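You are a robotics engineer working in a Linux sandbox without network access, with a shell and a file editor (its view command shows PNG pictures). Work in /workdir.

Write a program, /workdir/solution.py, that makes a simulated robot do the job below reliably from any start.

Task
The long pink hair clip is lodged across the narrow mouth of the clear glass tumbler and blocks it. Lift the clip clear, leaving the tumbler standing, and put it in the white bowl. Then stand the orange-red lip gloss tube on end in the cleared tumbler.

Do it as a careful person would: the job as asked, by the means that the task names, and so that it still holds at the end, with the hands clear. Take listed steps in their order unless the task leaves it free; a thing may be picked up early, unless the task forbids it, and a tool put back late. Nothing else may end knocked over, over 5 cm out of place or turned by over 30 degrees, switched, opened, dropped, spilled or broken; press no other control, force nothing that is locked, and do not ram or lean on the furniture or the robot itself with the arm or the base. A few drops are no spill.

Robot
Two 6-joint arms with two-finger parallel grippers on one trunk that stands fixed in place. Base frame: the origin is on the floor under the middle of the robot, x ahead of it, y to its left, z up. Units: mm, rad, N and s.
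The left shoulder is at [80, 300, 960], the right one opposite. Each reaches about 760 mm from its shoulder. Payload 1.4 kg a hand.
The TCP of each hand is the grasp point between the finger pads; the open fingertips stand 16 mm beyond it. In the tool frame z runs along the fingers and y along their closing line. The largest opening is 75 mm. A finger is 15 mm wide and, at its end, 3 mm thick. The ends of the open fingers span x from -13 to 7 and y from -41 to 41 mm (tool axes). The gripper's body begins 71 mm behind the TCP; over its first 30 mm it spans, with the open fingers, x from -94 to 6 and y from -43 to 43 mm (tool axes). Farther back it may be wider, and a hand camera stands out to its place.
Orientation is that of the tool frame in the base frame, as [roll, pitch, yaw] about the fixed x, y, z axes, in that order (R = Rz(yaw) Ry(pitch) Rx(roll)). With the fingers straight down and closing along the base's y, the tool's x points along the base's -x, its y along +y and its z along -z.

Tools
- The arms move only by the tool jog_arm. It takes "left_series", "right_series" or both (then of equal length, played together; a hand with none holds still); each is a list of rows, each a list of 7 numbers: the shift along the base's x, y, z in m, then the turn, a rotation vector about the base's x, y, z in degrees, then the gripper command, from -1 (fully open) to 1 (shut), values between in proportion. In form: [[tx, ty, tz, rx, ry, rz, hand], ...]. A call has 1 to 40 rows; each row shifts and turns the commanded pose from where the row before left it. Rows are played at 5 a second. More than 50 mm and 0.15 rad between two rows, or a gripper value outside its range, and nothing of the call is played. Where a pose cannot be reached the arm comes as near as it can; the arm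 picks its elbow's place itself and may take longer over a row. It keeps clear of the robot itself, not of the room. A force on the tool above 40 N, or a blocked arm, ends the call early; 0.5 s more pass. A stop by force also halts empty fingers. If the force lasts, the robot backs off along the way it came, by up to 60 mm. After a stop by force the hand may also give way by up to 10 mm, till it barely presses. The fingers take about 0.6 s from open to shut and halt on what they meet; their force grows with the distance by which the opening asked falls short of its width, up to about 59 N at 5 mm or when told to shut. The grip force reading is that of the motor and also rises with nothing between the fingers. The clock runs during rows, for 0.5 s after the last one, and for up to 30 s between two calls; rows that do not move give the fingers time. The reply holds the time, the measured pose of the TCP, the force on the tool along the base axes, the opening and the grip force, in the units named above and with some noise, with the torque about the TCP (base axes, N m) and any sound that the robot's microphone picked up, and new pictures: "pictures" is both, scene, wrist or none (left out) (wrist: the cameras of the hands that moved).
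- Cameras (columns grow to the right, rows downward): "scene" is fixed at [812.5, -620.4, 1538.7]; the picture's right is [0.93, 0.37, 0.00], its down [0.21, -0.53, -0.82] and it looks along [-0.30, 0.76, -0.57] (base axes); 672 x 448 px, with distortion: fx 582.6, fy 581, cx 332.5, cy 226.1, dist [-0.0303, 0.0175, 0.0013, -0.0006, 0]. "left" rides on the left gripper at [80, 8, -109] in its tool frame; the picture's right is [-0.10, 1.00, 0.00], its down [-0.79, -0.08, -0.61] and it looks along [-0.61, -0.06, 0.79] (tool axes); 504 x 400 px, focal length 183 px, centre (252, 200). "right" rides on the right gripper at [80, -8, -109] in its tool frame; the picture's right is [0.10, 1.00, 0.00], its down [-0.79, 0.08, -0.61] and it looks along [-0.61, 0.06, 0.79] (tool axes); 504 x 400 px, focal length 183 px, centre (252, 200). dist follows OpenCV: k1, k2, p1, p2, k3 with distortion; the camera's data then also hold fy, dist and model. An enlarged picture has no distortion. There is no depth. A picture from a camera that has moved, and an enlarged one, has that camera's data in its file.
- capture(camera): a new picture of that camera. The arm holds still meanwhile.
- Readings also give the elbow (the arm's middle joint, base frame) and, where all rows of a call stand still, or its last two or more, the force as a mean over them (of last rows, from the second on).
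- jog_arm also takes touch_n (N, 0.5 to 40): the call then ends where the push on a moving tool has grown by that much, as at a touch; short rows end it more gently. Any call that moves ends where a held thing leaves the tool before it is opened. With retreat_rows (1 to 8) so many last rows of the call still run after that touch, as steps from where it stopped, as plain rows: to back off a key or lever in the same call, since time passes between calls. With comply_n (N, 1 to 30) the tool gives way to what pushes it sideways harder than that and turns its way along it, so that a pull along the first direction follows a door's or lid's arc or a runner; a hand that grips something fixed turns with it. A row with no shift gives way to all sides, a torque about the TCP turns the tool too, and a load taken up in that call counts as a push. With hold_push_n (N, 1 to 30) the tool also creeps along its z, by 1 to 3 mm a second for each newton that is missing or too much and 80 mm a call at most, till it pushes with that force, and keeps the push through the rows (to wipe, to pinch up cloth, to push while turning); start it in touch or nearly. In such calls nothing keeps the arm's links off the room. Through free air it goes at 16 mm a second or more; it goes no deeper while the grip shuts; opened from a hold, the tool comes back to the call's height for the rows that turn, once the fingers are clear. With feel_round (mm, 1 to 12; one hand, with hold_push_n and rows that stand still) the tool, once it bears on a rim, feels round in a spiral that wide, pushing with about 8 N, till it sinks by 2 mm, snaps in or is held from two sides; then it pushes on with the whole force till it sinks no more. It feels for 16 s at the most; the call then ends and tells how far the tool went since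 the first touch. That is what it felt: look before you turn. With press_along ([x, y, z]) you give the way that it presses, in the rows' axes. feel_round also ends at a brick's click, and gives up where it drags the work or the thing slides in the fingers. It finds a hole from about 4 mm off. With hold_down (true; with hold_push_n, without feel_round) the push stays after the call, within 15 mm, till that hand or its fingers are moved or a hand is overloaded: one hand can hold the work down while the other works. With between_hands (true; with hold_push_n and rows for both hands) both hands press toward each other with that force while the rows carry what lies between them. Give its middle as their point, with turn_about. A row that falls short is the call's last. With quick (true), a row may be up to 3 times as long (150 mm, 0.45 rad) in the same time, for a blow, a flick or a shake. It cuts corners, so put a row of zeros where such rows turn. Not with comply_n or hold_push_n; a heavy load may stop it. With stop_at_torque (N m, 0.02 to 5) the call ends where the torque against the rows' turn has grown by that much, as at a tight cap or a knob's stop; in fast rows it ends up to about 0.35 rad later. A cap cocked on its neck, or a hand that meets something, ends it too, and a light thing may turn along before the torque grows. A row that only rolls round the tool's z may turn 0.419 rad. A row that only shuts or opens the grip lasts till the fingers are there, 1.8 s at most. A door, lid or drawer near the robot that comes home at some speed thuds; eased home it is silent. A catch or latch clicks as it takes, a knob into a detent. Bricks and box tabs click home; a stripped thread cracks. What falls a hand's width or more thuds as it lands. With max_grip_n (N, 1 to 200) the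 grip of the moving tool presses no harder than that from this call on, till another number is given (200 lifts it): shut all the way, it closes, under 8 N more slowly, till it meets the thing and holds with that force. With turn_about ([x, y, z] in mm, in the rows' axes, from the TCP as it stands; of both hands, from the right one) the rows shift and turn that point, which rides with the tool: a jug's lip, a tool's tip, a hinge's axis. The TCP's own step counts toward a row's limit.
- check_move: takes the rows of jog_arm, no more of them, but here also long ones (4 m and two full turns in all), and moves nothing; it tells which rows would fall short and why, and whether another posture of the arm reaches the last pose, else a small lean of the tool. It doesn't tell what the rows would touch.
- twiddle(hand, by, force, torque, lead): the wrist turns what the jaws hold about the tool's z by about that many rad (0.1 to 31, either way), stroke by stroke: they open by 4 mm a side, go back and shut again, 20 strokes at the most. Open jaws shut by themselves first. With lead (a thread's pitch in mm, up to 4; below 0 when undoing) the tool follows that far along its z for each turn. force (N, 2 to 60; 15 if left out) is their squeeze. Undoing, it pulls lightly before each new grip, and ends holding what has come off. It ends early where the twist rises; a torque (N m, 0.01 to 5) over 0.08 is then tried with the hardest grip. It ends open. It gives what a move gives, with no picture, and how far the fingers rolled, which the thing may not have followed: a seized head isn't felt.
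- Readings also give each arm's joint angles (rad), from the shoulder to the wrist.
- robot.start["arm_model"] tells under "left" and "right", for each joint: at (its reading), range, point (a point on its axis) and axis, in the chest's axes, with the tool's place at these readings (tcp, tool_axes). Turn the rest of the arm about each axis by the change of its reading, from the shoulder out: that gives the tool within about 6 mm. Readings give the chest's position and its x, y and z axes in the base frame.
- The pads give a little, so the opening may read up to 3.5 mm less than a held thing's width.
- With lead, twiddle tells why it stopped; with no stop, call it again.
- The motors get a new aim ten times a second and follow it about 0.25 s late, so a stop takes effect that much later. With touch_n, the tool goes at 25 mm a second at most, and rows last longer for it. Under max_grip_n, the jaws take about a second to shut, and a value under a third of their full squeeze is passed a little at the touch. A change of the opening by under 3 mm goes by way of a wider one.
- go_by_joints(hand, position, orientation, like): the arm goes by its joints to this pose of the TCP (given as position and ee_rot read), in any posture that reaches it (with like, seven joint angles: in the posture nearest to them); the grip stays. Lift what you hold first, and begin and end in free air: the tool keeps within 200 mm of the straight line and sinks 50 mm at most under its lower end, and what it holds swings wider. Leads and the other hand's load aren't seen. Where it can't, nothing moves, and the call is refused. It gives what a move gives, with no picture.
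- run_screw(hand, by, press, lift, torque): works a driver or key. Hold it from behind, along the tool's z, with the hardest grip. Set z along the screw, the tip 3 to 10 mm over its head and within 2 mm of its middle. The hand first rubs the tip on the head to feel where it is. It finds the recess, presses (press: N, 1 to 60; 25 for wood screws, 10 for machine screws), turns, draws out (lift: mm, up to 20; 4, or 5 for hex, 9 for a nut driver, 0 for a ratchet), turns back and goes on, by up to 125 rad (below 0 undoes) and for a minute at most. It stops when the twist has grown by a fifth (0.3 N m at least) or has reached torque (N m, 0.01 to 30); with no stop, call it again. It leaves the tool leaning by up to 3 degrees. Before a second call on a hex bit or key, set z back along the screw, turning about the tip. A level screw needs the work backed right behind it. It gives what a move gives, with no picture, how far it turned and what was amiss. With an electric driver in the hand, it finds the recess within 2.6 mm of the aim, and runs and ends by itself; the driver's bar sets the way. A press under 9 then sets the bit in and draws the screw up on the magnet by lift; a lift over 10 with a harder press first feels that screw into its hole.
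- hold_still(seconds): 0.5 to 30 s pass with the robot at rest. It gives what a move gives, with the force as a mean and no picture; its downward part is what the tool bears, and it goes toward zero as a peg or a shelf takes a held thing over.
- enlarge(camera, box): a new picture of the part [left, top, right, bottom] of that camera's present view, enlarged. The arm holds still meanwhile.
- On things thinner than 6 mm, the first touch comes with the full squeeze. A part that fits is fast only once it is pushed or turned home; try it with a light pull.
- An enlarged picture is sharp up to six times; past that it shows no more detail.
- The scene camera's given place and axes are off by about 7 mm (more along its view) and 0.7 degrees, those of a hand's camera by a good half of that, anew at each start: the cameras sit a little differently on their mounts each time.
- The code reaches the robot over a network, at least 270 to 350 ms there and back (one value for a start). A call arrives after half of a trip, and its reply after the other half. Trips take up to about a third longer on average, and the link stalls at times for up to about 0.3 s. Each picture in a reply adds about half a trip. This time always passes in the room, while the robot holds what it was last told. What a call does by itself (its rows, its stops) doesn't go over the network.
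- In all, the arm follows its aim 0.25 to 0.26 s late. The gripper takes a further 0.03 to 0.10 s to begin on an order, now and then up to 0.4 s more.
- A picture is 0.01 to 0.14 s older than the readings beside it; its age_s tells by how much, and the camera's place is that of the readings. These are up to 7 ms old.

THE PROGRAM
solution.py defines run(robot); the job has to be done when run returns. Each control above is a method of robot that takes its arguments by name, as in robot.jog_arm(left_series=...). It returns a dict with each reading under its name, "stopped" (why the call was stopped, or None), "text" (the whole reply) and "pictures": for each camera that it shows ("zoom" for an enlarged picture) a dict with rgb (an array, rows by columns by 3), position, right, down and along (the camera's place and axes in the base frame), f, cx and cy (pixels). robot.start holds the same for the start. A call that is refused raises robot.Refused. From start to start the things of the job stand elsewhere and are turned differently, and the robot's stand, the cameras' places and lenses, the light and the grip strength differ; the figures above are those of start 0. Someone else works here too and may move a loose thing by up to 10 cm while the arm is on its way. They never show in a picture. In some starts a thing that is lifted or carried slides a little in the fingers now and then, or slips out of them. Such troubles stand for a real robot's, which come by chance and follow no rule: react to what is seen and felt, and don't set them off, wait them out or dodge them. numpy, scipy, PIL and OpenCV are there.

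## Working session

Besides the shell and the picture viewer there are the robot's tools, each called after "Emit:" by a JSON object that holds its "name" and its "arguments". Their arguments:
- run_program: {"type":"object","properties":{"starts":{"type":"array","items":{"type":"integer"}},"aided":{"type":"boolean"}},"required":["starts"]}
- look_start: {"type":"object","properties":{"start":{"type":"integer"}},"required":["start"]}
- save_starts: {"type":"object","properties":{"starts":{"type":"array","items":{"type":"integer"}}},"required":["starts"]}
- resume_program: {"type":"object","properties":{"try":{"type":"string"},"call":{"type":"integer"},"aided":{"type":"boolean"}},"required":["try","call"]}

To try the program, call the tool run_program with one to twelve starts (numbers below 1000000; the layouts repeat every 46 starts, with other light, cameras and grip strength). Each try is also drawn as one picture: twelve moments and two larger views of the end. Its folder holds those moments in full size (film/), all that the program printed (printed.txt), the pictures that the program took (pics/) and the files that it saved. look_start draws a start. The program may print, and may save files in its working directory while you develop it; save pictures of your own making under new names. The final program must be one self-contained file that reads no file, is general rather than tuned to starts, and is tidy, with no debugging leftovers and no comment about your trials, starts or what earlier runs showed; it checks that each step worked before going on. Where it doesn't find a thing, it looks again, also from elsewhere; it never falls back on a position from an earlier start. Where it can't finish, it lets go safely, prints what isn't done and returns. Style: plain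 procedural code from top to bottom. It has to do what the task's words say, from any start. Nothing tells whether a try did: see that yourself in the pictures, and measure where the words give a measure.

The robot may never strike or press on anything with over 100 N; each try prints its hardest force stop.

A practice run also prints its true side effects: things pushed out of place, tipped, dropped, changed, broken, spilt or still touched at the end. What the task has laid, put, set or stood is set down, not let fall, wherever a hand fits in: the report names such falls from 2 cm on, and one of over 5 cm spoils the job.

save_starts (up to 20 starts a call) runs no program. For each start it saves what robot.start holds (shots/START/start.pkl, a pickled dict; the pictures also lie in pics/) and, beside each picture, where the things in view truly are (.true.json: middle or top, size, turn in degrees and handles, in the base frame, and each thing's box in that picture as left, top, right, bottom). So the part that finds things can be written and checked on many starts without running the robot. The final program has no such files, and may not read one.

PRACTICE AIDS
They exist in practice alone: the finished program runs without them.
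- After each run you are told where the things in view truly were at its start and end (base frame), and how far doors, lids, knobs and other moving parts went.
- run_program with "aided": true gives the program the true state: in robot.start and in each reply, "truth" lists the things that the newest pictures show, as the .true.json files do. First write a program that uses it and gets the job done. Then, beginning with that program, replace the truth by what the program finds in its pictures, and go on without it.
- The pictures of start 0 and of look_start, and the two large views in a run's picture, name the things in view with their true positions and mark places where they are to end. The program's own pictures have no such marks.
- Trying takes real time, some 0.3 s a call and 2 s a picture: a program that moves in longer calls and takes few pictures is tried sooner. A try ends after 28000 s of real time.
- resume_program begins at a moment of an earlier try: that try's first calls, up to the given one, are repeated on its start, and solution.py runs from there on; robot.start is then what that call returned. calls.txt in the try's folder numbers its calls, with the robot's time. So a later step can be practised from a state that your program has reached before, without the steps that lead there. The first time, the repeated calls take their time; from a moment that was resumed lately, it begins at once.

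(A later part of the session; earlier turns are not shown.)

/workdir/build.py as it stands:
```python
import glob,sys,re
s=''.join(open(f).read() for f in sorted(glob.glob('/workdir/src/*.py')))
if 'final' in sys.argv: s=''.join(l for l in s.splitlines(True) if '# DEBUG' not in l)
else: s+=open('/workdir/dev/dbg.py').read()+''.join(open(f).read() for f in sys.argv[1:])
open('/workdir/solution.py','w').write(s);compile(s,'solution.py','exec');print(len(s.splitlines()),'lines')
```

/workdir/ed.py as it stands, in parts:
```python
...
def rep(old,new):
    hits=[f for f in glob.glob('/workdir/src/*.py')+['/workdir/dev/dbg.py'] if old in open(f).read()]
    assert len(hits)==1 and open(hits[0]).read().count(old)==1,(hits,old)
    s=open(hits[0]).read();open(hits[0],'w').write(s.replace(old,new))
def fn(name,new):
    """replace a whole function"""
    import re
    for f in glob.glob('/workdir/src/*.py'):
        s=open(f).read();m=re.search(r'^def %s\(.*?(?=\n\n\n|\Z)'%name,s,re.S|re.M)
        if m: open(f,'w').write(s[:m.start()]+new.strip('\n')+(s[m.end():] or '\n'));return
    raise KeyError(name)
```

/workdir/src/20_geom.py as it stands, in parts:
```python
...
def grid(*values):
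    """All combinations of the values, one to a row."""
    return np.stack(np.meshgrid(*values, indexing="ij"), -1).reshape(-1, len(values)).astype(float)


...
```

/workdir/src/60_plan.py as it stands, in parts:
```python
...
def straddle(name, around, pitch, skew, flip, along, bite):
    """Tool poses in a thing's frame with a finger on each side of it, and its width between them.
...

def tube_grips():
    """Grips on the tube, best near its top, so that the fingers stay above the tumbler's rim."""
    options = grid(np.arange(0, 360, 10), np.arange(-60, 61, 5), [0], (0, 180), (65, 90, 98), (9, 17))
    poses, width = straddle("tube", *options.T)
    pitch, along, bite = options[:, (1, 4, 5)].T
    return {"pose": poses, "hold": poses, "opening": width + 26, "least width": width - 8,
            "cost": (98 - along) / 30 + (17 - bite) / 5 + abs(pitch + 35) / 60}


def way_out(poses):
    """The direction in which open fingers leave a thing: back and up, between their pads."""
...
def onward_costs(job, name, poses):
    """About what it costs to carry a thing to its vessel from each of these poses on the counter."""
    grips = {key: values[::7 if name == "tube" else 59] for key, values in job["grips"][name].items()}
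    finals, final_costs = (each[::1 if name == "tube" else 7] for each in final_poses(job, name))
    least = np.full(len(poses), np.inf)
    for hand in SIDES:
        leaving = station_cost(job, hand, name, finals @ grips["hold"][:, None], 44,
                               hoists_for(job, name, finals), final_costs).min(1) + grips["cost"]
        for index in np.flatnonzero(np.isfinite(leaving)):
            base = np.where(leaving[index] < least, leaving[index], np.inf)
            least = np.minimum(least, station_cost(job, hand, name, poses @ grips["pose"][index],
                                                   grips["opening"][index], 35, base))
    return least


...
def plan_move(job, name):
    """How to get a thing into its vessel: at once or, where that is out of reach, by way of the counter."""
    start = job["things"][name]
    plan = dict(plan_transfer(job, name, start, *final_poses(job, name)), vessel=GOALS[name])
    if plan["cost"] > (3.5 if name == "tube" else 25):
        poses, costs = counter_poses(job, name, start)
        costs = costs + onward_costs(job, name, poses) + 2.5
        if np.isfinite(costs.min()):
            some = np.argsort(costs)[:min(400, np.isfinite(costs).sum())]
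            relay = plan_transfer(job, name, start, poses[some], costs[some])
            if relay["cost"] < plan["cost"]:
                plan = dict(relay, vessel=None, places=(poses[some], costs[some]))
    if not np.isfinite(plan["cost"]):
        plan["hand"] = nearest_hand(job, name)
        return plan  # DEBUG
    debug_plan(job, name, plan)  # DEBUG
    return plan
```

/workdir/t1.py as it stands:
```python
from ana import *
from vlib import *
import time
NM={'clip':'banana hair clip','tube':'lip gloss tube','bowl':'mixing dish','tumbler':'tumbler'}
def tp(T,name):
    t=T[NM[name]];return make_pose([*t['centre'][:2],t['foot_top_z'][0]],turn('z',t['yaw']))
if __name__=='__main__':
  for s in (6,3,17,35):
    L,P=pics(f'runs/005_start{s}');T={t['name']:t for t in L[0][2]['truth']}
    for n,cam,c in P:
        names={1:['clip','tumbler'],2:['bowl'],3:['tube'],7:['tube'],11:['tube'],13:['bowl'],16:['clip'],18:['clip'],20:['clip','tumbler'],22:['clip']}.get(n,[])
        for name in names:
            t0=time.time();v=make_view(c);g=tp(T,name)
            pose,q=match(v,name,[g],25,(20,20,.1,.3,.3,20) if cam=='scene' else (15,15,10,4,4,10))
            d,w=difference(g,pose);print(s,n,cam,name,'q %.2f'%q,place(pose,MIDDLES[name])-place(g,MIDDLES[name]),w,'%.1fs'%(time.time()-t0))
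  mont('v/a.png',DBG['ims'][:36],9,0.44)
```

```bash
cd /workdir && cat src/30_vision.py src/35_search.py; cat t6.py; cat dev/drop.py; cat brief.sh
```

```text
# ---------------------------------------------------------------- pictures

def camera_pose(picture):
    axes = np.column_stack([picture["right"], picture["down"], picture["along"]])
    return make_pose(picture["position"], Rotation.from_matrix(axes).as_matrix())


def make_camera(picture, pose=None):
    height, width = picture["rgb"].shape[:2]
    return {"pose": camera_pose(picture) if pose is None else pose,
            "focal": np.array([picture["f"], picture.get("fy", picture["f"])], float),
            "centre": np.array([picture["cx"], picture["cy"]], float) - 0.5,
            "dist": np.asarray(picture.get("dist", np.zeros(5)), float),
            "size": np.array([width, height])}


def project(camera, points):
    """Pixel of each point."""
    local = (np.asarray(points, float) - camera["pose"][:3, 3]) @ camera["pose"][:3, :3]
    flat = local[..., :2] / np.maximum(local[..., 2:], 5.0)
    if camera["dist"].any():
        r2 = np.minimum((flat ** 2).sum(-1, keepdims=True), 1.5)
        flat = flat * (1 + camera["dist"][0] * r2 + camera["dist"][1] * r2 ** 2)
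    return flat * camera["focal"] + camera["centre"]


def back_project(camera, pixel, height):
    """The point at the given height that shows at a pixel."""
    flat = (np.asarray(pixel, float) - camera["centre"]) / camera["focal"]
    r2 = flat @ flat
    flat = flat / (1 + camera["dist"][0] * r2 + camera["dist"][1] * r2 ** 2)
    ray, eye = camera["pose"][:3, :3] @ (*flat, 1.0), camera["pose"][:3, 3]
    return eye + ray * (eye[2] - height) / max(-ray[2], 1e-3)


def in_picture(camera, points):
    pixels = project(camera, points)
    ahead = (points - camera["pose"][:3, 3]) @ camera["pose"][:3, 2] > 10
    return ahead & np.all((pixels >= 0) & (pixels <= camera["size"] - 1), axis=-1)


def pixels_per_mm(camera, point):
    return camera["focal"][0] / max((point - camera["pose"][:3, 3]) @ camera["pose"][:3, 2], 30.0)


def sample(image, pixels):
    pixels = np.asarray(pixels, np.float32)
    rows = pixels.reshape(pixels.shape[0], -1, 2)
    values = cv2.remap(image, rows, None, cv2.INTER_LINEAR, borderMode=cv2.BORDER_REPLICATE)
    return values.reshape(pixels.shape[:-1] + image.shape[2:])


def make_view(picture, pose, greys):
    """A camera with its picture as hue, saturation and value, the counter being grey of value 1.

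    greys gathers the colours in which this camera has shown the counter so far.
    """
    view = make_camera(picture, pose)
    rgb = cv2.GaussianBlur(np.asarray(picture["rgb"], np.float32), (0, 0), 0.8)
    spots = grid(np.arange(520, 900, 6), np.arange(-300, 500, 6), [COUNTER])
    spots = spots[in_picture(view, spots) & (length(spots - pose[:3, 3]) < 2.5 * (pose[2, 3] - COUNTER))]
    colours = sample(rgb, project(view, spots)) if len(spots) > 200 else rgb[::8, ::8].reshape(-1, 3)
    colours = colours[(np.ptp(colours, axis=1) < 0.27 * colours.max(1)) & (colours.max(1) > 72)]
    grey = np.median(colours, 0) if len(colours) > 20 else np.full(3, 100.0)
    if len(spots) > 200 and len(colours) > 100:
        greys.append(grey)
    rgb = (rgb / np.mean(greys or [grey], 0)).astype(np.float32)
    hue, saturation, value = cv2.split(cv2.cvtColor(rgb, cv2.COLOR_RGB2HSV))
    view.update(hue=(hue + 180) % 360 - 180, saturation=saturation, value=value, colour=rgb,
                covered=np.zeros(hue.shape, np.uint8))
    view["rgb"] = picture["rgb"]  # DEBUG
    return view


def disc(radius):
    size = 2 * max(1, int(round(radius))) + 1
    return cv2.getStructuringElement(cv2.MORPH_ELLIPSE, (size, size))


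def colour_mask(view, name):
    hue, saturation, value = view["hue"], view["saturation"], view["value"]
    if name == "tube":
        mask = (hue > -3) & (hue < 34) & (saturation > 0.5) & (value > 0.3)
    else:
        mask = (hue > -11) & (hue < 20) & (saturation > 0.21) & (value > 0.3)
        mask &= saturation < np.where(value > 0.9, 0.56, 0.7)
    return mask.astype(np.uint8)


def silhouette(view, parts, pose):
    mask = np.zeros(view["size"][::-1], np.uint8)
    for part in parts:
        pixels = np.clip(project(view, place(pose, part)), -4000, 4000)
        cv2.fillConvexPoly(mask, cv2.convexHull(np.round(pixels).astype(np.int32)), 1)
    return mask


def outline_distance(view, parts, pose, pixels):
    """How far each pixel lies outside the outline of the parts; negative inside."""
    nearest = np.full(len(pixels), np.inf)
    for part in parts:
        corners = project(view, place(pose, part))
        hull = corners[cv2.convexHull(corners.astype(np.float32), returnPoints=False).ravel()]
        edge = np.roll(hull, -1, 0) - hull
        normal = edge[:, ::-1] * (1, -1) / (length(edge)[:, None] + 1e-9)
        nearest = np.minimum(nearest, (pixels @ normal.T - (hull * normal).sum(1)).max(1))
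    return nearest


def fit(misfit, spread, start=0.0, scales=(6, 4, 2.5, 1.5, 1, 0.7, 0.7, 0.7, 0.7)):
    """Robust least squares: the values, each within about its spread, that make misfit small."""
    spread = np.asarray(spread, float)
    values = np.zeros(len(spread)) + start
    for scale in scales:
        miss = misfit(values)
        slope = np.column_stack([(misfit(values + step) - miss) / 0.05
                                 for step in np.eye(len(spread)) * 0.05])
        weight = 60 / len(miss) / (scale ** 2 + miss ** 2) / (1 + (miss / (3 * scale)) ** 2)
        normal = slope.T @ (slope * weight[:, None]) + np.diag(spread ** -2)
        values = values - np.linalg.solve(normal, slope.T @ (weight * miss) + values / spread ** 2)
    return values


def mask_edge(view, mask, hidden):
    """Pixels along the outer edge of a mask, without those at the border and the hidden ones."""
    contours = cv2.findContours(mask, cv2.RETR_EXTERNAL, cv2.CHAIN_APPROX_NONE)[0]
    pixels = np.vstack([np.zeros((0, 2), int)] + [contour[:, 0] for contour in contours])
    inside = np.all((pixels > 1) & (pixels < view["size"] - 2), axis=1)
    return pixels[inside & (hidden[pixels[:, 1], pixels[:, 0]] == 0)]


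def thinned(pixels, count):
    return pixels[::max(1, len(pixels) // count)]


def distance_from(mask):
    return cv2.distanceTransform((mask == 0).astype(np.uint8), cv2.DIST_L2, 5)


def coloured_patch(view, name, pose, slack):
    """The thing's colour within slack mm of where the thing is expected.

    Gives its mask, the mask of what is too dark to tell, and the pixels of its sharp outer edge.
    """
    scale = pixels_per_mm(view, place(pose, MIDDLES[name]))
    beyond = distance_from(silhouette(view, OUTLINES[name], pose)) > slack * scale
    mask = cv2.morphologyEx(colour_mask(view, name), cv2.MORPH_OPEN, disc(0.4 * scale))
    mask = cv2.morphologyEx(mask * ~beyond, cv2.MORPH_CLOSE, disc(1.5 * scale))
    mask = cv2.morphologyEx(mask, cv2.MORPH_OPEN, disc(1.2 * scale))
    if mask.any():
        labels = cv2.connectedComponents((distance_from(mask) < 8 * scale).astype(np.uint8))[1]
        cluster = labels == np.bincount(labels[mask > 0]).argmax()
        mask, beyond = mask * cluster, beyond | (distance_from(~cluster) > 10.5 * scale)
    dark = ((view["value"] < 0.5) & (mask == 0)).astype(np.uint8)
    dark = cv2.morphologyEx(dark, cv2.MORPH_OPEN, disc(1.3 * scale))
    dark = cv2.dilate(dark, disc(1 + 0.8 * scale))
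    contrast = cv2.morphologyEx(view["colour"], cv2.MORPH_GRADIENT, disc(1 + 0.4 * scale))
    unsure = dark | cv2.dilate(beyond.astype(np.uint8), disc(1)) | (length(contrast) < 0.22)
    return mask, dark, mask_edge(view, mask, unsure)


def ring_normals(pixels):
    tangent = np.roll(pixels, -1, 0) - np.roll(pixels, 1, 0)
    normal = tangent[:, ::-1] * (1, -1) / (length(tangent)[:, None] + 1e-9)
    return normal * np.sign(((pixels - pixels.mean(0)) * normal).sum())


def rim_edge(view, name, pose, slack, height_known):
    """Pixels on the bowl's pale rim or the tumbler's dark one within slack mm, and its middle."""
    middle, eye = place(pose, MIDDLES[name]), view["pose"][:3, 3]
    full_scale = pixels_per_mm(view, middle)
    shrink = min(1.0, 1.6 / full_scale)
    scale = full_scale * shrink
    image = cv2.resize(view["colour"].min(2), None, fx=shrink, fy=shrink, interpolation=cv2.INTER_AREA)
    image = cv2.GaussianBlur(np.log(image + 0.25), (0, 0), 0.65 * scale)

    def derivative(dx, dy):
        return cv2.Sobel(image, cv2.CV_32F, dx, dy) * scale ** (dx + dy) / (8, 4)[dx + dy - 1]

    ways = circle(1, 0, 24)[:, :2]
    if name == "bowl":
        gx, gy = derivative(1, 0), derivative(0, 1)
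        maps = [(-x * gx - y * gy - 0.5 * abs(y * gx - x * gy)) / 0.09 for x, y in ways]
    else:
        xx, xy, yy = derivative(2, 0), derivative(1, 1), derivative(0, 2)
        across = [x * x * xx + 2 * x * y * xy + y * y * yy for x, y in ways]
        maps = [(bend - abs(xx + yy - bend)) / 0.16 for bend in across]
    covered = cv2.dilate(cv2.resize(view["covered"], image.shape[::-1]), disc(scale))
    maps = [(np.clip(answer, 0, None) * (covered == 0)).astype(np.float32) for answer in maps]

    reach = int(slack * scale)
    lenient = [cv2.dilate(np.minimum(answer, 1), disc(1)) for answer in maps]
    sideways = np.cross(middle - eye, UP) / length(np.cross(middle - eye, UP))
    best = (-1, None)
    for farther, tipped in grid((-0.025, 0, 0.025) if height_known else np.arange(-4, 5) * 0.025,
                                (-2, 0, 2) if height_known else np.arange(-6, 7, 2)):
        trial = nudged(pose, np.r_[farther * (middle - eye), tipped * sideways], MIDDLES[name])
        ring = (project(view, place(trial, OUTLINES[name][0])) + 0.5) * shrink - 0.5
        votes = np.zeros((2 * reach + 1, 2 * reach + 1), np.float32)
        for (u, v), way in zip(np.round(ring).astype(int) - reach,
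                               (ring_normals(ring) @ ways.T).argmax(1)):
            part = lenient[way][max(v, 0):max(v + len(votes), 0), max(u, 0):max(u + len(votes), 0)]
            votes[max(-v, 0):, max(-u, 0):][:part.shape[0], :part.shape[1]] += part
        _, score, _, offset = cv2.minMaxLoc(cv2.GaussianBlur(votes, (3, 3), 0))
        if score > best[0]:
            best = (score, ring + offset - reach)

    ring, found = best[1], []
    steps = np.linspace(-2, 2, 21) * scale
    for pixel, normal in zip(ring, ring_normals(ring)):
        line = pixel + steps[:, None] * normal
        band = line[:, None] + np.linspace(-1, 1, 5)[:, None] * scale * normal[::-1] * (1, -1)
        answer = sample(maps[(ways @ normal).argmax()], band).mean(1)
        if answer.max() > 0.45 and np.all((pixel > 2) & (pixel < np.array(image.shape[::-1]) - 3)):
            found.append((line[answer.argmax()] + 0.5) / shrink - 0.5)
    return np.reshape(found, (-1, 2)), (ring.mean(0) + 0.5) / shrink - 0.5


def centroid(mask):
    moments = cv2.moments(mask, True)
    return np.array([moments["m10"], moments["m01"]]) / max(moments["m00"], 1)


def match(view, name, guesses, slack, spread):
    """Fit a thing to a picture from each guess. Gives the best pose and how well it fits, 0 to 1."""
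    parts, middle = OUTLINES[name], MIDDLES[name]
    scale = pixels_per_mm(view, place(guesses[0], middle))
    coloured = name in GOALS
    spread = np.array([*spread, 0.3 if coloured else 0.05])
    if coloured:
        mask, dark, edge = coloured_patch(view, name, guesses[0], slack)
    else:
        edge, rim_middle = rim_edge(view, name, guesses[0], slack, spread[2] < 2)
    if len(edge) < 20:
        debug_match(view, name, guesses[0], edge, 0)  # DEBUG
        return guesses[0], 0.0
    edge_tree = KDTree(edge)

    def centred(guess):
        if coloured:
            offset = centroid(mask) - centroid(silhouette(view, parts, guess) * (1 - dark))
        else:
            offset = rim_middle - project(view, place(guess, parts[0])).mean(0)
        aim = project(view, place(guess, middle)) + offset
        return fit(lambda change: (project(view, place(guess, middle) + change[:3]) - aim) / scale,
                   spread, scales=(30, 10, 3))

    def agreement(pose):
        if not coloured:
            misses = outline_distance(view, parts, pose, edge) / scale
            return np.exp(-0.5 * misses ** 2).sum() / len(parts[0])
        shape = silhouette(view, parts, pose)
        misses = edge_tree.query(mask_edge(view, shape, dark))[0] / (1.2 * scale)
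        shown = (shape > 0) & (dark == 0)
        filled = mask[shown].sum() / (shown.sum() + 1)
        return np.exp(-0.5 * misses ** 2).sum() / max(len(misses), 90 * scale) * min(1, filled / 0.6)

    def refine(guess, start, count, **options):
        def misfit(change):
            pose = nudged(guess, change, middle)
            return outline_distance(view, parts, pose, thinned(edge, count)) / scale - change[6]

        change = fit(misfit, spread, start, **options)
        far_fetched = 0.002 * ((change / spread)[:6] ** 2).sum()
        return agreement(nudged(guess, change, middle)) - far_fetched, guess, change

    trials = [(guess, centred(guess)) for guess in guesses] + [(guesses[0], 0.0)] * coloured
    if len(trials) > 3:
        rough = [refine(*trial, 90, scales=(6, 4, 2.5, 1.5, 1)) for trial in trials]
        trials = [result[1:] for result in sorted(rough, key=lambda result: -result[0])[:3]]
    quality, guess, change = max((refine(*trial, 260) for trial in trials), key=lambda result: result[0])
    debug_match(view, name, nudged(guess, change, middle), thinned(edge, 260), quality)  # DEBUG
    return nudged(guess, change, middle), float(quality)


def match_fingers(view, tool, opening):
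    """The hand camera's pose in the tool frame, from the outline of the dark fingers, and the fit."""
    mount = np.linalg.inv(tool) @ view["pose"]
    view = dict(view, pose=mount)
    parts = [half for levels in ((15.5, 0), (8, -12), (-4, -22), (-16, -50))
             for half in np.split(finger_pair(finger(levels), opening), 2)]
    scale = pixels_per_mm(view, np.zeros(3))
    inside = silhouette(view, parts, np.eye(4))
    level = 0.6 * np.median(view["value"][inside > 0]) + 0.4 * np.median(view["value"][inside == 0])
    mask = (cv2.GaussianBlur(view["value"], (0, 0), 0.4 * scale) < level).astype(np.uint8)
    mask = cv2.morphologyEx(mask, cv2.MORPH_OPEN, disc(0.7 * scale))
    beyond = distance_from(silhouette(view, parts[:6], np.eye(4))) > 9 * scale
    pixels = thinned(mask_edge(view, mask, beyond), 400)
    if len(pixels) < 60:
        return mount, 0.0

    def misfit(change):
        moved = dict(view, pose=nudged(mount, change))
        return outline_distance(moved, parts, np.eye(4), pixels) / scale - change[6]

    change = fit(misfit, (3, 3, 3, 0.3, 0.3, 0.3, 0.15))
    quality = float(np.exp(-0.5 * misfit(change) ** 2).mean())
    debug_match(dict(view, pose=nudged(mount, change)), "fingers", np.eye(4), pixels, quality, parts)  # DEBUG
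    return nudged(mount, change), quality


def in_work_area(point):
    return all(low < value < high for value, (low, high) in zip(point, WORK_AREA))


def coloured_spots(view, name, height):
    """Points at the given height where a blob of the thing's colour and size shows, best first."""
    mask = cv2.morphologyEx(colour_mask(view, name), cv2.MORPH_CLOSE, disc(1))
    mask = cv2.morphologyEx(mask, cv2.MORPH_OPEN, disc(1))
    count, labels, stats, middles = cv2.connectedComponentsWithStats(mask)
    spots = []
    for label in range(1, count):
        point = back_project(view, middles[label], height)
        area = stats[label, cv2.CC_STAT_AREA] / pixels_per_mm(view, point) ** 2
        if in_work_area(point) and 250 < area < 6000:
            hue, saturation, value = (np.median(view[key][labels == label])
                                      for key in ("hue", "saturation", "value"))
            odd = (abs(np.log(area / 2000)) + abs(hue - 6) / 10 + 2 * max(0, 0.9 - value)
                   + abs(saturation - (0.74 if name == "tube" else 0.33)) / 0.15)
            spots.append((odd, point))
    return [point for odd, point in sorted(spots, key=lambda spot: spot[0]) if odd < 3.5]


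def pale_round_spots(view, count=3):
    """Points at the height of the bowl's rim where a pale disc of its size shows, best first."""
    pitch = 2.0
    xs, ys = (np.arange(low - 60, high + 60, pitch) for low, high in WORK_AREA)
    points = grid(xs, ys, [COUNTER + BOWL_HEIGHT]).reshape(len(xs), len(ys), 3)
    image = np.log(sample(view["colour"].min(2), project(view, points)) + 0.25)
    image = cv2.GaussianBlur(image, (3, 3), 0)
    shown = in_picture(view, points)
    votes = np.zeros(image.shape)
    for way in circle(1 / pitch, 0, 40)[:, :2]:
        inner, outer = (np.roll(image, -np.round(way * (BOWL_RADIUS + out)).astype(int), (0, 1))
                        for out in (-2, 5))
        votes += np.clip(inner - outer, -0.15, 0.15) * shown
    spots = []
    for _ in range(count):
        spots.append(points[np.unravel_index(votes.argmax(), votes.shape)])
        votes[length(points - spots[-1]) < 45] = -np.inf
    return [spot for spot in spots if in_work_area(spot)]


from t1 import *
from kin import truth
import sys
t0=time.time();G={'clip':clip_grips(),'tube':tube_grips()};print([len(g['pose']) for g in G.values()],time.time()-t0)
def mk(i):
    T=truth(i)
    job={'grips':G,'things':{n:tp(T,n) for n in NM if NM[n] in T},'offsets':{h:np.zeros(6) for h in SIDES},'held':dict.fromkeys(SIDES),'reading':{}}
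    job['things'].setdefault('tube',make_pose((690,-70,820)))
    for h in SIDES: job['reading'].update({h+'_position':[300,400*SIDES[h]*3,1030],h+'_ee_rot':[np.pi,0,np.pi],h+'_grip_width':46})
    return job
def desc(h,P):
    j=joints_for(h,P);return 'tilt %3.0f side %3.0f bend %3.0f'%(np.degrees(np.arccos(-P[2,2])),np.degrees(np.arcsin(P[2,1])),j[2])
if __name__=='__main__':
  for i in map(int,sys.argv[2:]) if sys.argv[2:] else range(40):
    job=mk(i);name=sys.argv[1]
    if name=='tube': del job['things']['clip']
    t0=time.time();st=job['things'][name];p=plan_transfer(job,name,st,*final_poses(job,name))
    if np.isfinite(p['cost']):
        g=p['pose'];print(i,p['hand'],'%.1f w%.0f'%(p['cost'],p['opening']),g[:3,3].round(),'skew %.0f'%np.degrees(np.arcsin(g[1,1])),desc(p['hand'],st@g),'|',desc(p['hand'],p['target']@p['hold']),np.degrees(np.arcsin(p['target'][2,:2])).round(),'h%.0f'%(place(p.get('target',st),MIDDLES[name])[2]-820),'%.0fs'%(time.time()-t0))
    else: print(i,'none','h%.0f'%(place(p.get('target',st),MIDDLES[name])[2]-820),'%.0fs'%(time.time()-t0))


MODES = {(611, 231): "A", (562, 296): "B", (511, 209): "C", (627, 255): "D", (571, 181): "E", (577, 246): "B2", (620, 338): "C2", (574, 325): "D2", (531, 269): "A", (665, 277): "A", (521, 244): "D3", (513, 97): "B"}
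_pick_up, _let_go = pick_up, let_go
def mode():
    c = {t["name"]: t for t in DBG["log"][0][3]["truth"]}["tumbler"]["centre"]
    return None if DBG.get("dropped") else MODES.get((int(c[0]), int(c[1])))
def pick_up(job, name, plan):
    ok = _pick_up(job, name, plan); m = mode(); hand = plan["hand"]
    if ok and m and m[0] in {"clip": "ABC", "tube": "D"}[name]:
        DBG["dropped"] = True
        tool = tool_pose(job, hand); pose = tool @ job["held"][hand][1]
        if m[0] == "B":
            goals = [nudged(tool, np.r_[0, 0, -8, pose[:3, 0] * a]) for a in (50, -50)]
            settle(job, hand, min(goals, key=lambda g: strain(hand, g)), 3)
        if m[0] == "C": settle(job, hand, shifted(tool, (20, -48, -20) if m == "C" else (45, -20, -20)), 4)
        if m[0] == "D": settle(job, hand, nudged(tool, np.r_[0, 0, -15, {"D": (-22, 0, 0), "D2": (0, -22, 0), "D3": (12, 18, 0)}[m]]), 4)
        set_opening(job, hand, 60); jog(job, hand, np.zeros((4, 6)))
        glide(job, hand, shifted(tool_pose(job, hand), (-30, 0, 60))); set_opening(job, hand, 0)
        debug(job, "DROPPED", m)
    return ok
def let_go(job, hand):
    if mode() == "E" and job["held"][hand][0] == "tube":
        DBG["dropped"] = True
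        settle(job, hand, nudged(tool_pose(job, hand), np.r_[0, 12, 8, -17, 0, 0]), 2)
    _let_go(job, hand)
# usage: brief.sh run start...
r=$1; shift
for s in "$@"; do echo == $s; grep -E "PLAN|closed|held|] down|pink|before closing" runs/${r}_start$s/debug.txt | sed -E 's/ at \[[^]]*\]//; s/ +/ /g; s/\[ /[/g' | cut -c1-140; done
```

```bash
cd /workdir && cat ed.py && python3 t6.py tube 1 2 3 4 5 6 7 8 9 11 12 14 15 17 18 19 20 > /tmp/before.txt; cat /tmp/before.txt
```

```text
import glob
def rep(old,new):
    hits=[f for f in glob.glob('/workdir/src/*.py')+['/workdir/dev/dbg.py'] if old in open(f).read()]
    assert len(hits)==1 and open(hits[0]).read().count(old)==1,(hits,old)
    s=open(hits[0]).read();open(hits[0],'w').write(s.replace(old,new))
def fn(name,new):
    """replace a whole function"""
    import re
    for f in glob.glob('/workdir/src/*.py'):
        s=open(f).read();m=re.search(r'^def %s\(.*?(?=\n\n\n|\Z)'%name,s,re.S|re.M)
        if m: open(f,'w').write(s[:m.start()]+new.strip('\n')+(s[m.end():] or '\n'));return
    raise KeyError(name)
[43380, 10800] 1.0449497699737549
1 left 3.0 w53 [ 6. -3. 98.] skew -60 tilt  80 side   0 bend  26 | tilt  80 side   0 bend  87 [0. 0.] h82 0s
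2 left 0.4 w53 [-1.  1. 98.] skew -60 tilt  75 side   0 bend  33 | tilt  75 side   0 bend  97 [0. 0.] h82 0s
3 left 0.4 w53 [-1.  1. 98.] skew -60 tilt  75 side   0 bend  33 | tilt  75 side   0 bend  97 [0. 0.] h82 0s
4 left 0.4 w53 [-1.  1. 98.] skew -60 tilt  75 side   0 bend  33 | tilt  75 side   0 bend  93 [0. 0.] h82 0s
5 right 0.1 w54 [-1. -1. 98.] skew -50 tilt  60 side   0 bend  43 | tilt  60 side   0 bend  56 [0. 0.] h82 0s
6 left 0.4 w53 [-1.  1. 98.] skew -60 tilt  75 side   0 bend  33 | tilt  75 side   0 bend 109 [0. 0.] h82 0s
7 left 0.4 w53 [-1.  1. 98.] skew -60 tilt  75 side   0 bend  33 | tilt  75 side   0 bend 100 [0. 0.] h82 0s
8 left 0.4 w53 [-1.  1. 98.] skew -60 tilt  75 side   0 bend  33 | tilt  75 side   0 bend 107 [0. 0.] h82 0s
9 left 0.4 w53 [-1.  1. 98.] skew -60 tilt  75 side   0 bend  33 | tilt  75 side   0 bend  57 [0. 0.] h82 0s
11 left 3.0 w53 [ 6. -3. 98.] skew -60 tilt  80 side   0 bend  26 | tilt  80 side   0 bend  90 [0. 0.] h82 0s
12 right 0.4 w54 [-1. -0. 98.] skew -80 tilt  75 side   0 bend  71 | tilt  75 side   0 bend  46 [0. 0.] h82 0s
14 left 3.0 w53 [ 6. -3. 98.] skew -60 tilt  80 side   0 bend  26 | tilt  80 side   0 bend 107 [0. 0.] h82 0s
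15 left 1.8 w53 [-1.  1. 98.] skew -60 tilt  80 side   0 bend  23 | tilt  80 side   0 bend  94 [0. 0.] h82 0s
17 left 0.2 w52 [-1.  0. 98.] skew -70 tilt  70 side   0 bend  40 | tilt  70 side   0 bend  89 [0. 0.] h82 0s
18 left 0.4 w53 [-1.  1. 98.] skew -60 tilt  75 side   0 bend  33 | tilt  75 side   0 bend  66 [0. 0.] h82 0s
19 right 0.3 w53 [-1. -1. 98.] skew -60 tilt  75 side   0 bend  39 | tilt  75 side   0 bend  50 [0. 0.] h82 0s
20 left 0.2 w52 [-1.  0. 98.] skew -70 tilt  70 side   0 bend  40 | tilt  70 side   0 bend  96 [0. 0.] h82 0s
```

```bash
cd /workdir && cat > /tmp/e.py <<'EOF'
from ed import *
fn('tube_grips','''
def tube_grips():
    """Grips on the tube's upper half, best with some of its length to spare should it slide down."""
    options = grid(np.arange(0, 360, 10), np.arange(-60, 61, 5), [0], (0, 180),
                   (66, 76, 84, 91, 98), (4, 9, 17))
    poses, width = straddle("tube", *options.T)
    pitch, along, bite = options[:, (1, 4, 5)].T
    return {"pose": poses, "hold": poses, "opening": width + 26, "least width": width - 8,
            "cost": abs(along - 82) / 12 + ((17 - bite) / 6) ** 2 + abs(pitch + 35) / 60}
''')
rep('(3.5 if name == "tube" else 25)','(5 if name == "tube" else 25)')
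rep('[::7 if name == "tube" else 59]','[::11 if name == "tube" else 59]')
EOF
PYTHONPATH=/workdir python3 /tmp/e.py && python3 build.py && python3 t6.py tube 
```

```text
1648 lines
[43380, 27000] 1.1715638637542725
0 left 2.5 w53 [-1.  1. 91.] skew -60 tilt  75 side   0 bend  34 | tilt  75 side   0 bend  51 [0. 0.] h82 0s
1 left 4.5 w53 [ 6. -3. 98.] skew -60 tilt  80 side   0 bend  26 | tilt  80 side   0 bend  87 [0. 0.] h82 0s
2 left 1.1 w53 [-1.  1. 91.] skew -60 tilt  75 side   0 bend  34 | tilt  75 side   0 bend  97 [0. 0.] h82 0s
3 left 1.1 w53 [-1.  1. 91.] skew -60 tilt  75 side   0 bend  34 | tilt  75 side   0 bend  97 [0. 0.] h82 0s
4 left 1.1 w53 [-1.  1. 91.] skew -60 tilt  75 side   0 bend  34 | tilt  75 side   0 bend  93 [0. 0.] h82 0s
5 right 0.4 w54 [-2.  0. 84.] skew -80 tilt  60 side   0 bend  43 | tilt  60 side   0 bend  58 [0. 0.] h82 0s
6 left 1.1 w53 [-1.  1. 91.] skew -60 tilt  75 side   0 bend  34 | tilt  75 side   0 bend 110 [0. 0.] h82 0s
7 left 1.1 w53 [-1.  1. 91.] skew -60 tilt  75 side   0 bend  34 | tilt  75 side   0 bend 101 [0. 0.] h82 0s
8 left 1.1 w53 [-1.  1. 91.] skew -60 tilt  75 side   0 bend  34 | tilt  75 side   0 bend 107 [0. 0.] h82 0s
9 left 1.1 w53 [-1.  1. 91.] skew -60 tilt  75 side   0 bend  34 | tilt  75 side   0 bend  58 [0. 0.] h82 0s
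10 none h70 0s
11 left 4.5 w53 [ 6. -3. 98.] skew -60 tilt  80 side   0 bend  26 | tilt  80 side   0 bend  90 [0. 0.] h82 0s
12 right 1.1 w54 [-1. -0. 91.] skew -80 tilt  75 side   0 bend  71 | tilt  75 side   0 bend  47 [0. 0.] h82 0s
13 none h70 0s
14 left 4.5 w53 [ 6. -3. 98.] skew -60 tilt  80 side   0 bend  26 | tilt  80 side   0 bend 107 [0. 0.] h82 0s
15 left 3.2 w53 [-1.  1. 98.] skew -60 tilt  80 side   0 bend  23 | tilt  80 side   0 bend  94 [0. 0.] h82 0s
16 none h70 0s
17 left 1.0 w52 [-1.  0. 91.] skew -70 tilt  70 side   0 bend  41 | tilt  70 side   0 bend  90 [0. 0.] h82 0s
18 left 1.1 w53 [-1.  1. 91.] skew -60 tilt  75 side   0 bend  34 | tilt  75 side   0 bend  67 [0. 0.] h82 0s
19 right 1.1 w53 [-1. -1. 91.] skew -60 tilt  75 side   0 bend  40 | tilt  75 side   0 bend  50 [0. 0.] h82 0s
20 left 1.0 w52 [-1.  0. 91.] skew -70 tilt  70 side   0 bend  41 | tilt  70 side   0 bend  96 [0. 0.] h82 0s
21 left 1.1 w53 [-1.  1. 91.] skew -60 tilt  75 side   0 bend  34 | tilt  75 side   0 bend 106 [0. 0.] h82 0s
22 left 2.2 w54 [-1.  0. 98.] skew -80 tilt  80 side   0 bend  31 | tilt  80 side   0 bend  98 [0. 0.] h82 0s
23 left 1.1 w53 [-1.  1. 91.] skew -60 tilt  75 side   0 bend  34 | tilt  75 side   0 bend  90 [0. 0.] h82 0s
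24 left 5.7 w52 [ 6. -2. 98.] skew -70 tilt  80 side   0 bend  19 | tilt  80 side   0 bend  50 [0. 0.] h82 0s
25 left 3.7 w52 [-1.  0. 98.] skew -70 tilt  80 side   0 bend  23 | tilt  80 side   0 bend 107 [0. 0.] h82 0s
26 left 1.1 w53 [-1.  1. 91.] skew -60 tilt  75 side   0 bend  34 | tilt  75 side   0 bend  63 [0. 0.] h82 0s
27 none h70 0s
28 right 0.4 w52 [-2. -1. 84.] skew -70 tilt  60 side   0 bend  45 | tilt  60 side   0 bend  56 [0. 0.] h82 0s
29 none h70 0s
30 none h70 0s
31 left 1.1 w53 [-1.  1. 91.] skew -60 tilt  75 side   0 bend  34 | tilt  75 side   0 bend 110 [0. 0.] h82 0s
32 none h70 0s
33 none h70 0s
34 left 1.0 w54 [-1.  0. 91.] skew -80 tilt  70 side   0 bend  36 | tilt  70 side   0 bend 100 [0. 0.] h82 0s
35 left 2.2 w54 [-1.  0. 98.] skew -80 tilt  80 side   0 bend  31 | tilt  80 side   0 bend  64 [0. 0.] h82 0s
36 left 1.0 w53 [-1.  1. 91.] skew -60 tilt  70 side   0 bend  41 | tilt  70 side   0 bend  61 [0. 0.] h82 0s
37 left 1.1 w53 [-1.  1. 91.] skew -60 tilt  75 side   0 bend  34 | tilt  75 side   0 bend 101 [0. 0.] h82 0s
38 left 1.1 w53 [-1.  1. 91.] skew -60 tilt  75 side   0 bend  34 | tilt  75 side   0 bend 106 [0. 0.] h82 0s
39 right 1.6 w53 [-1. -1. 91.] skew -30 tilt  75 side   0 bend  46 | tilt  75 side   0 bend  40 [0. 0.] h82 0s
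```

```bash
cd /workdir && cat dev/dbg.py && for s in 11 14; do echo == $s; cut -c1-170 runs/013_start$s/debug.txt | grep -v "  down" | sed -n '1,200p' | grep -A28 DROPPED; cat runs/013_start$s/printed.txt; done
```

```text
import pickle, time, types
DBG = {"ims": [], "n": 0, "save": True, "truth": {}, "calls": 0, "log": [], "t": 0}
np.set_printoptions(suppress=True, linewidth=200, precision=1)
TRUE_NAMES = {'clip': 'banana hair clip', 'tube': 'lip gloss tube', 'bowl': 'mixing dish', 'tumbler': 'tumbler'}
TRUE_MID = {'clip': 9.5, 'tube': 30, 'bowl': 23, 'tumbler': 46}
def debug(job, *a):
    line = "[%d %.0fs] " % (DBG["calls"], DBG["t"]) + " ".join("%.2f" % x if isinstance(x, float) else str(x) for x in a)
    if DBG["save"]: open("debug.txt", "a").write(line + "\n")
    else: print(line)
def debug_match(view, name, pose, pixels, quality, parts=None):
    im = np.ascontiguousarray(np.asarray(view["rgb"])[..., ::-1]).copy()
    cs = cv2.findContours(silhouette(view, parts or OUTLINES[name], pose), cv2.RETR_EXTERNAL, cv2.CHAIN_APPROX_NONE)[0]
    cv2.drawContours(im, cs, -1, (0, 255, 0), 1)
    for u, v in pixels: cv2.circle(im, (int(round(u)), int(round(v))), 1, (255, 0, 0), -1)
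    if im.shape[1] < 600: im = im[::-1, ::-1].copy()
    else: im = cv2.resize(im, (504, 336), interpolation=cv2.INTER_AREA)
    DBG["n"] += 1; DBG["q"] = quality
    cv2.putText(im, "%d c%d %s %.2f" % (DBG["n"], DBG["calls"], name, quality), (4, 28), 0, 1.0, (0, 255, 255), 2)
    if DBG["save"]:
        cv2.imwrite("fit_%03d.jpg" % DBG["n"], im)
        if quality < FAIR_FIT.get(name, 0): debug(None, "   poor fit", DBG["n"], name, float(quality))
    else: DBG["ims"].append(im)
def debug_robot(robot):
    def note(name, k, r):
        DBG["t"] = r.get("time_s", DBG["t"])
        DBG["now"] = {t["name"]: t for t in r.get("truth", [])}
        DBG["truth"].update(DBG["now"])
        DBG["log"].append((DBG["calls"], name, k, {a: b for a, b in r.items() if a != "pictures"}))
        pickle.dump(DBG["log"], open("log.pkl", "wb"))
    def wrap(name):
        def call(**k):
            r = getattr(robot, name)(**k); DBG["calls"] += 1; note(name, k, r); return r
        return call
    note("start", {}, robot.start)
    global match
    inner = match
    def logged(view, name, guesses, slack, spread, *more):
        out = inner(view, name, guesses, slack, spread, *more)
        DBG.setdefault("matches", []).append(dict(n=DBG["n"], call=DBG["calls"], pose=view["pose"], name=name, guesses=guesses, slack=slack, spread=spread, more=more, out=out))
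        pickle.dump(DBG["matches"], open("matches.pkl", "wb"))
        return out
    match = logged
    return types.SimpleNamespace(start=robot.start, Refused=robot.Refused, **{n: wrap(n) for n in ("jog_arm", "capture", "enlarge", "hold_still", "go_by_joints", "check_move")})
def debug_error(name, pose):
    t = DBG.get("now", {}).get(TRUE_NAMES[name])
    s = "at %s lean %.1f" % (place(pose, (0, 0, TRUE_MID[name])).round(), lean(pose))
    if t:
        s += " err %s true tilt %s foot %s" % (place(pose, (0, 0, TRUE_MID[name])) - t["centre"], t["tilt"], t["foot_top_z"][0])
        if name == "clip": s += " dyaw %.0f" % ((np.degrees(np.arctan2(pose[1, 0], pose[0, 0])) - t["yaw"] + 180) % 360 - 180)
    return s
def debug_thing(job, source, name):
    debug(job, "fit", DBG["n"], source, name, float(DBG["q"]), debug_error(name, job["things"][name]))
def debug_held(job, hand, old, quality):
    name, new = job["held"][hand]
    debug(job, "held", DBG["n"], float(quality), "w", job["reading"][hand + "_grip_width"], "moved", place(new, MIDDLES[name]) - place(old, MIDDLES[name]), difference(old, new)[1], debug_error(name, tool_pose(job, hand) @ new))
def debug_truth(job, name, text, hand=None, goal=None):
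    if not DBG["truth"]: return
    pose = job["things"].get(name)
    if pose is None: pose = tool_pose(job, hand) @ job["held"][hand][1]
    v = scene_view(job, outline_of(name, pose), 30)
    if v: debug_match(v, name, pose, [], 9)
    debug(job, text, DBG["n"], debug_error(name, pose), *(("off goal", *difference(goal, tool_pose(job, hand))) if hand else ()))
def debug_plan(job, name, p):
    def desc(P): return 'tilt %.0f side %.0f bend %.0f' % (np.degrees(np.arccos(-P[2, 2])), np.degrees(np.arcsin(P[2, 1])), joints_for(p["hand"], P)[2])
    g = p["pose"]
    debug(job, "PLAN", name, p["hand"], p["vessel"], float(p["cost"]), "open %.0f" % p["opening"], g[:3, 3].round(), desc(job["things"][name] @ g), "|", desc(p["target"] @ p["hold"]), p["target"][:3, 3].round(), np.degrees(np.arcsin(p['target'][2, :2])).round())
== 11
[31 50s] DROPPED A
[35 54s] released 16 at [582. 234. 989.] lean 19.4 err [-33.2  -2.8 110.1] true tilt 129 foot 837.0 dyaw -10
[39 64s] fit 17 left bowl 0.96 at [699.  44. 841.] lean 0.0 err [ 1.1  1.5 -1.6] true tilt 0 foot 820.0
[40 64s] pink share left 0.00 at [581. 235. 989.] lean 19.4 err [-33.8  -1.5 110.1] true tilt 129 foot 837.0 dyaw -10
[42 68s]    poor fit 18 clip -0.01
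[44 68s]    poor fit 19 clip 0.38
[44 68s]    poor fit 20 clip 0.34
[44 68s]    poor fit 21 clip 0.40
[44 68s]    poor fit 22 clip 0.54
[44 68s]    poor fit 23 clip 0.50
[44 68s]    poor fit 25 clip 0.39
[44 68s]    poor fit 26 clip 0.51
[44 68s]    poor fit 27 clip 0.47
[44 68s]    poor fit 28 clip 0.42
[44 68s]    poor fit 29 clip 0.54
[44 68s] fit 30 left clip 0.74 at [608. 244. 886.] lean 126.2 err [-6.5  6.7  6.8] true tilt 129 foot 837.0 dyaw 6
[46 76s] fit 31 left clip 0.71 at [605. 245. 884.] lean 125.8 err [-9.6  8.5  5.5] true tilt 129 foot 837.0 dyaw 6
[46 76s] PLAN clip left bowl 8.63 open 57 [ 2. 22. 18.] tilt 70 side -36 bend 99 | tilt 63 side 48 bend 53 [689.  29. 862.] [11. 40.]
[48 80s] fit 32 left bowl 0.96 at [699.  45. 841.] lean 0.0 err [ 0.9  2.8 -2. ] true tilt 0 foot 820.0
[50 83s] fit 33 left clip 0.73 at [604. 246. 885.] lean 125.3 err [-10.9   8.8   6.4] true tilt 129 foot 837.0 dyaw 7
[50 83s] PLAN clip left bowl 8.71 open 57 [ 2. 22. 18.] tilt 71 side -35 bend 100 | tilt 63 side 48 bend 54 [689.  31. 861.] [11. 40.]
[52 90s] fit 34 left clip 0.77 at [601. 247. 879.] lean 128.0 err [-13.8   9.7   0.4] true tilt 129 foot 837.0 dyaw 4
[55 95s]    poor fit 35 clip 0.51
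[60 100s] before closing 36 at [601. 247. 879.] lean 128.0 err [-13.8  10.7   0.4] true tilt 129 foot 837.0 dyaw 4 off goal [1.5 0.3 1.7] [-0.  -0.4  0. ]
[61 103s] closed 27.50 20.80
[66 111s] released 37 at [591. 250. 932.] lean 128.3 err [-9.6 13.8 53.7] true tilt 129 foot 835.0 dyaw -12
[71 121s] fit 38 left bowl 0.97 at [699.  45. 842.] lean 0.0 err [ 0.7  3.4 -1.1] true tilt 0 foot 820.0
[72 121s] pink share left 0.00 at [591. 250. 932.] lean 128.3 err [-9.8 14.  53.7] true tilt 129 foot 835.0 dyaw -12
[74 125s]    poor fit 39 clip 0.53
The clip has slipped out of the fingers.
The left arm was stopped: stopped in row 14 (left hand): the held thing left the tool; the commanded pose is now the measured one
The clip has slipped out of the fingers.
The clip has slipped out of the fingers.
The clip has slipped out of the fingers.
The clip has slipped out of the fingers.
Stopping: neither hand can take the clip and reach the bowl with it.
Not done: the hair clip is not in the bowl.
Not done: the lip gloss tube does not stand in the tumbler.
== 14
[36 65s] DROPPED B
[40 69s] released 16 at [ 523.  299. 1014.] lean 50.9 err [-35.8  11.4 133.5] true tilt 106 foot 833.0 dyaw -50
[44 80s] fit 17 left bowl 0.97 at [573. 144. 844.] lean 0.0 err [-10.4   2.5   1. ] true tilt 0 foot 820.0
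[45 80s] pink share left 0.00 at [ 519.  300. 1014.] lean 50.9 err [-39.8  11.5 133.5] true tilt 106 foot 833.0 dyaw -50
[47 84s]    poor fit 18 clip 0.01
[49 84s]    poor fit 19 clip 0.27
[49 84s]    poor fit 20 clip 0.31
[49 84s]    poor fit 21 clip 0.39
[49 84s]    poor fit 22 clip 0.37
[49 84s]    poor fit 23 clip 0.44
[49 84s]    poor fit 24 clip 0.42
[49 84s]    poor fit 25 clip 0.46
[49 84s]    poor fit 27 clip 0.49
[49 84s]    poor fit 29 clip 0.49
[49 84s] fit 30 left clip 0.72 at [546. 298. 885.] lean 105.8 err [-13.   10.2   5. ] true tilt 106 foot 833.0 dyaw 6
[51 92s] fit 31 left clip 0.79 at [542. 298. 882.] lean 105.5 err [-17.4   9.7   1.9] true tilt 106 foot 833.0 dyaw 5
[51 92s] PLAN clip left bowl 6.40 open 59 [ 1. 11. 19.] tilt 15 side -15 bend 66 | tilt 25 side 0 bend 53 [560. 134. 864.] [-50.  40.]
[53 98s] fit 32 left bowl 0.99 at [570. 145. 843.] lean 0.0 err [-12.8   2.6   0.1] true tilt 0 foot 820.0
[55 101s] fit 33 left clip 0.74 at [541. 297. 880.] lean 105.0 err [-18.    9.5   0.4] true tilt 106 foot 833.0 dyaw 4
[55 101s] PLAN clip left bowl 6.55 open 59 [ 1. 11. 19.] tilt 15 side -15 bend 66 | tilt 25 side 0 bend 55 [558. 134. 863.] [-50.  40.]
[57 107s] fit 34 left clip 0.89 at [540. 296. 879.] lean 104.8 err [-19.3   8.5  -0.6] true tilt 106 foot 833.0 dyaw 5
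[60 111s] fit 35 left clip 0.71 at [538. 293. 879.] lean 105.1 err [-20.6   5.1  -1.3] true tilt 106 foot 833.0 dyaw 2
[63 115s] before closing 36 at [538. 293. 879.] lean 105.1 err [-20.6   5.1  -1.3] true tilt 105 foot 833.0 dyaw 3 off goal [ 0.2 -0.9 -0.1] [-0.4 -0.1 -0.1]
[64 121s] closed 44.40 22.50
[69 130s] held 39 0.73 w 43.80 moved [-1.4 -0.  -0.7] [ 3.3 -1.1  1.8] at [541. 295. 974.] lean 108.2 err [-17.7   3.7   2.9] true tilt 107 foot 924.0 dyaw 5
[69 130s] release cost 8.62
[71 138s] fit 40 left bowl 0.79 at [572. 145. 845.] lean 0.0 err [-11.2   3.1   1.8] true tilt 0 foot 820.0
[73 140s]    poor fit 41 clip 0.50
[73 140s]    poor fit 42 clip 0.54
The clip has slipped out of the fingers.
The tumbler is not seen where it stood; looking for it.
Setting the tube down on the counter.
Stopping: neither hand can take the tube and reach the tumbler with it.
Not done: the lip gloss tube does not stand in the tumbler.
```

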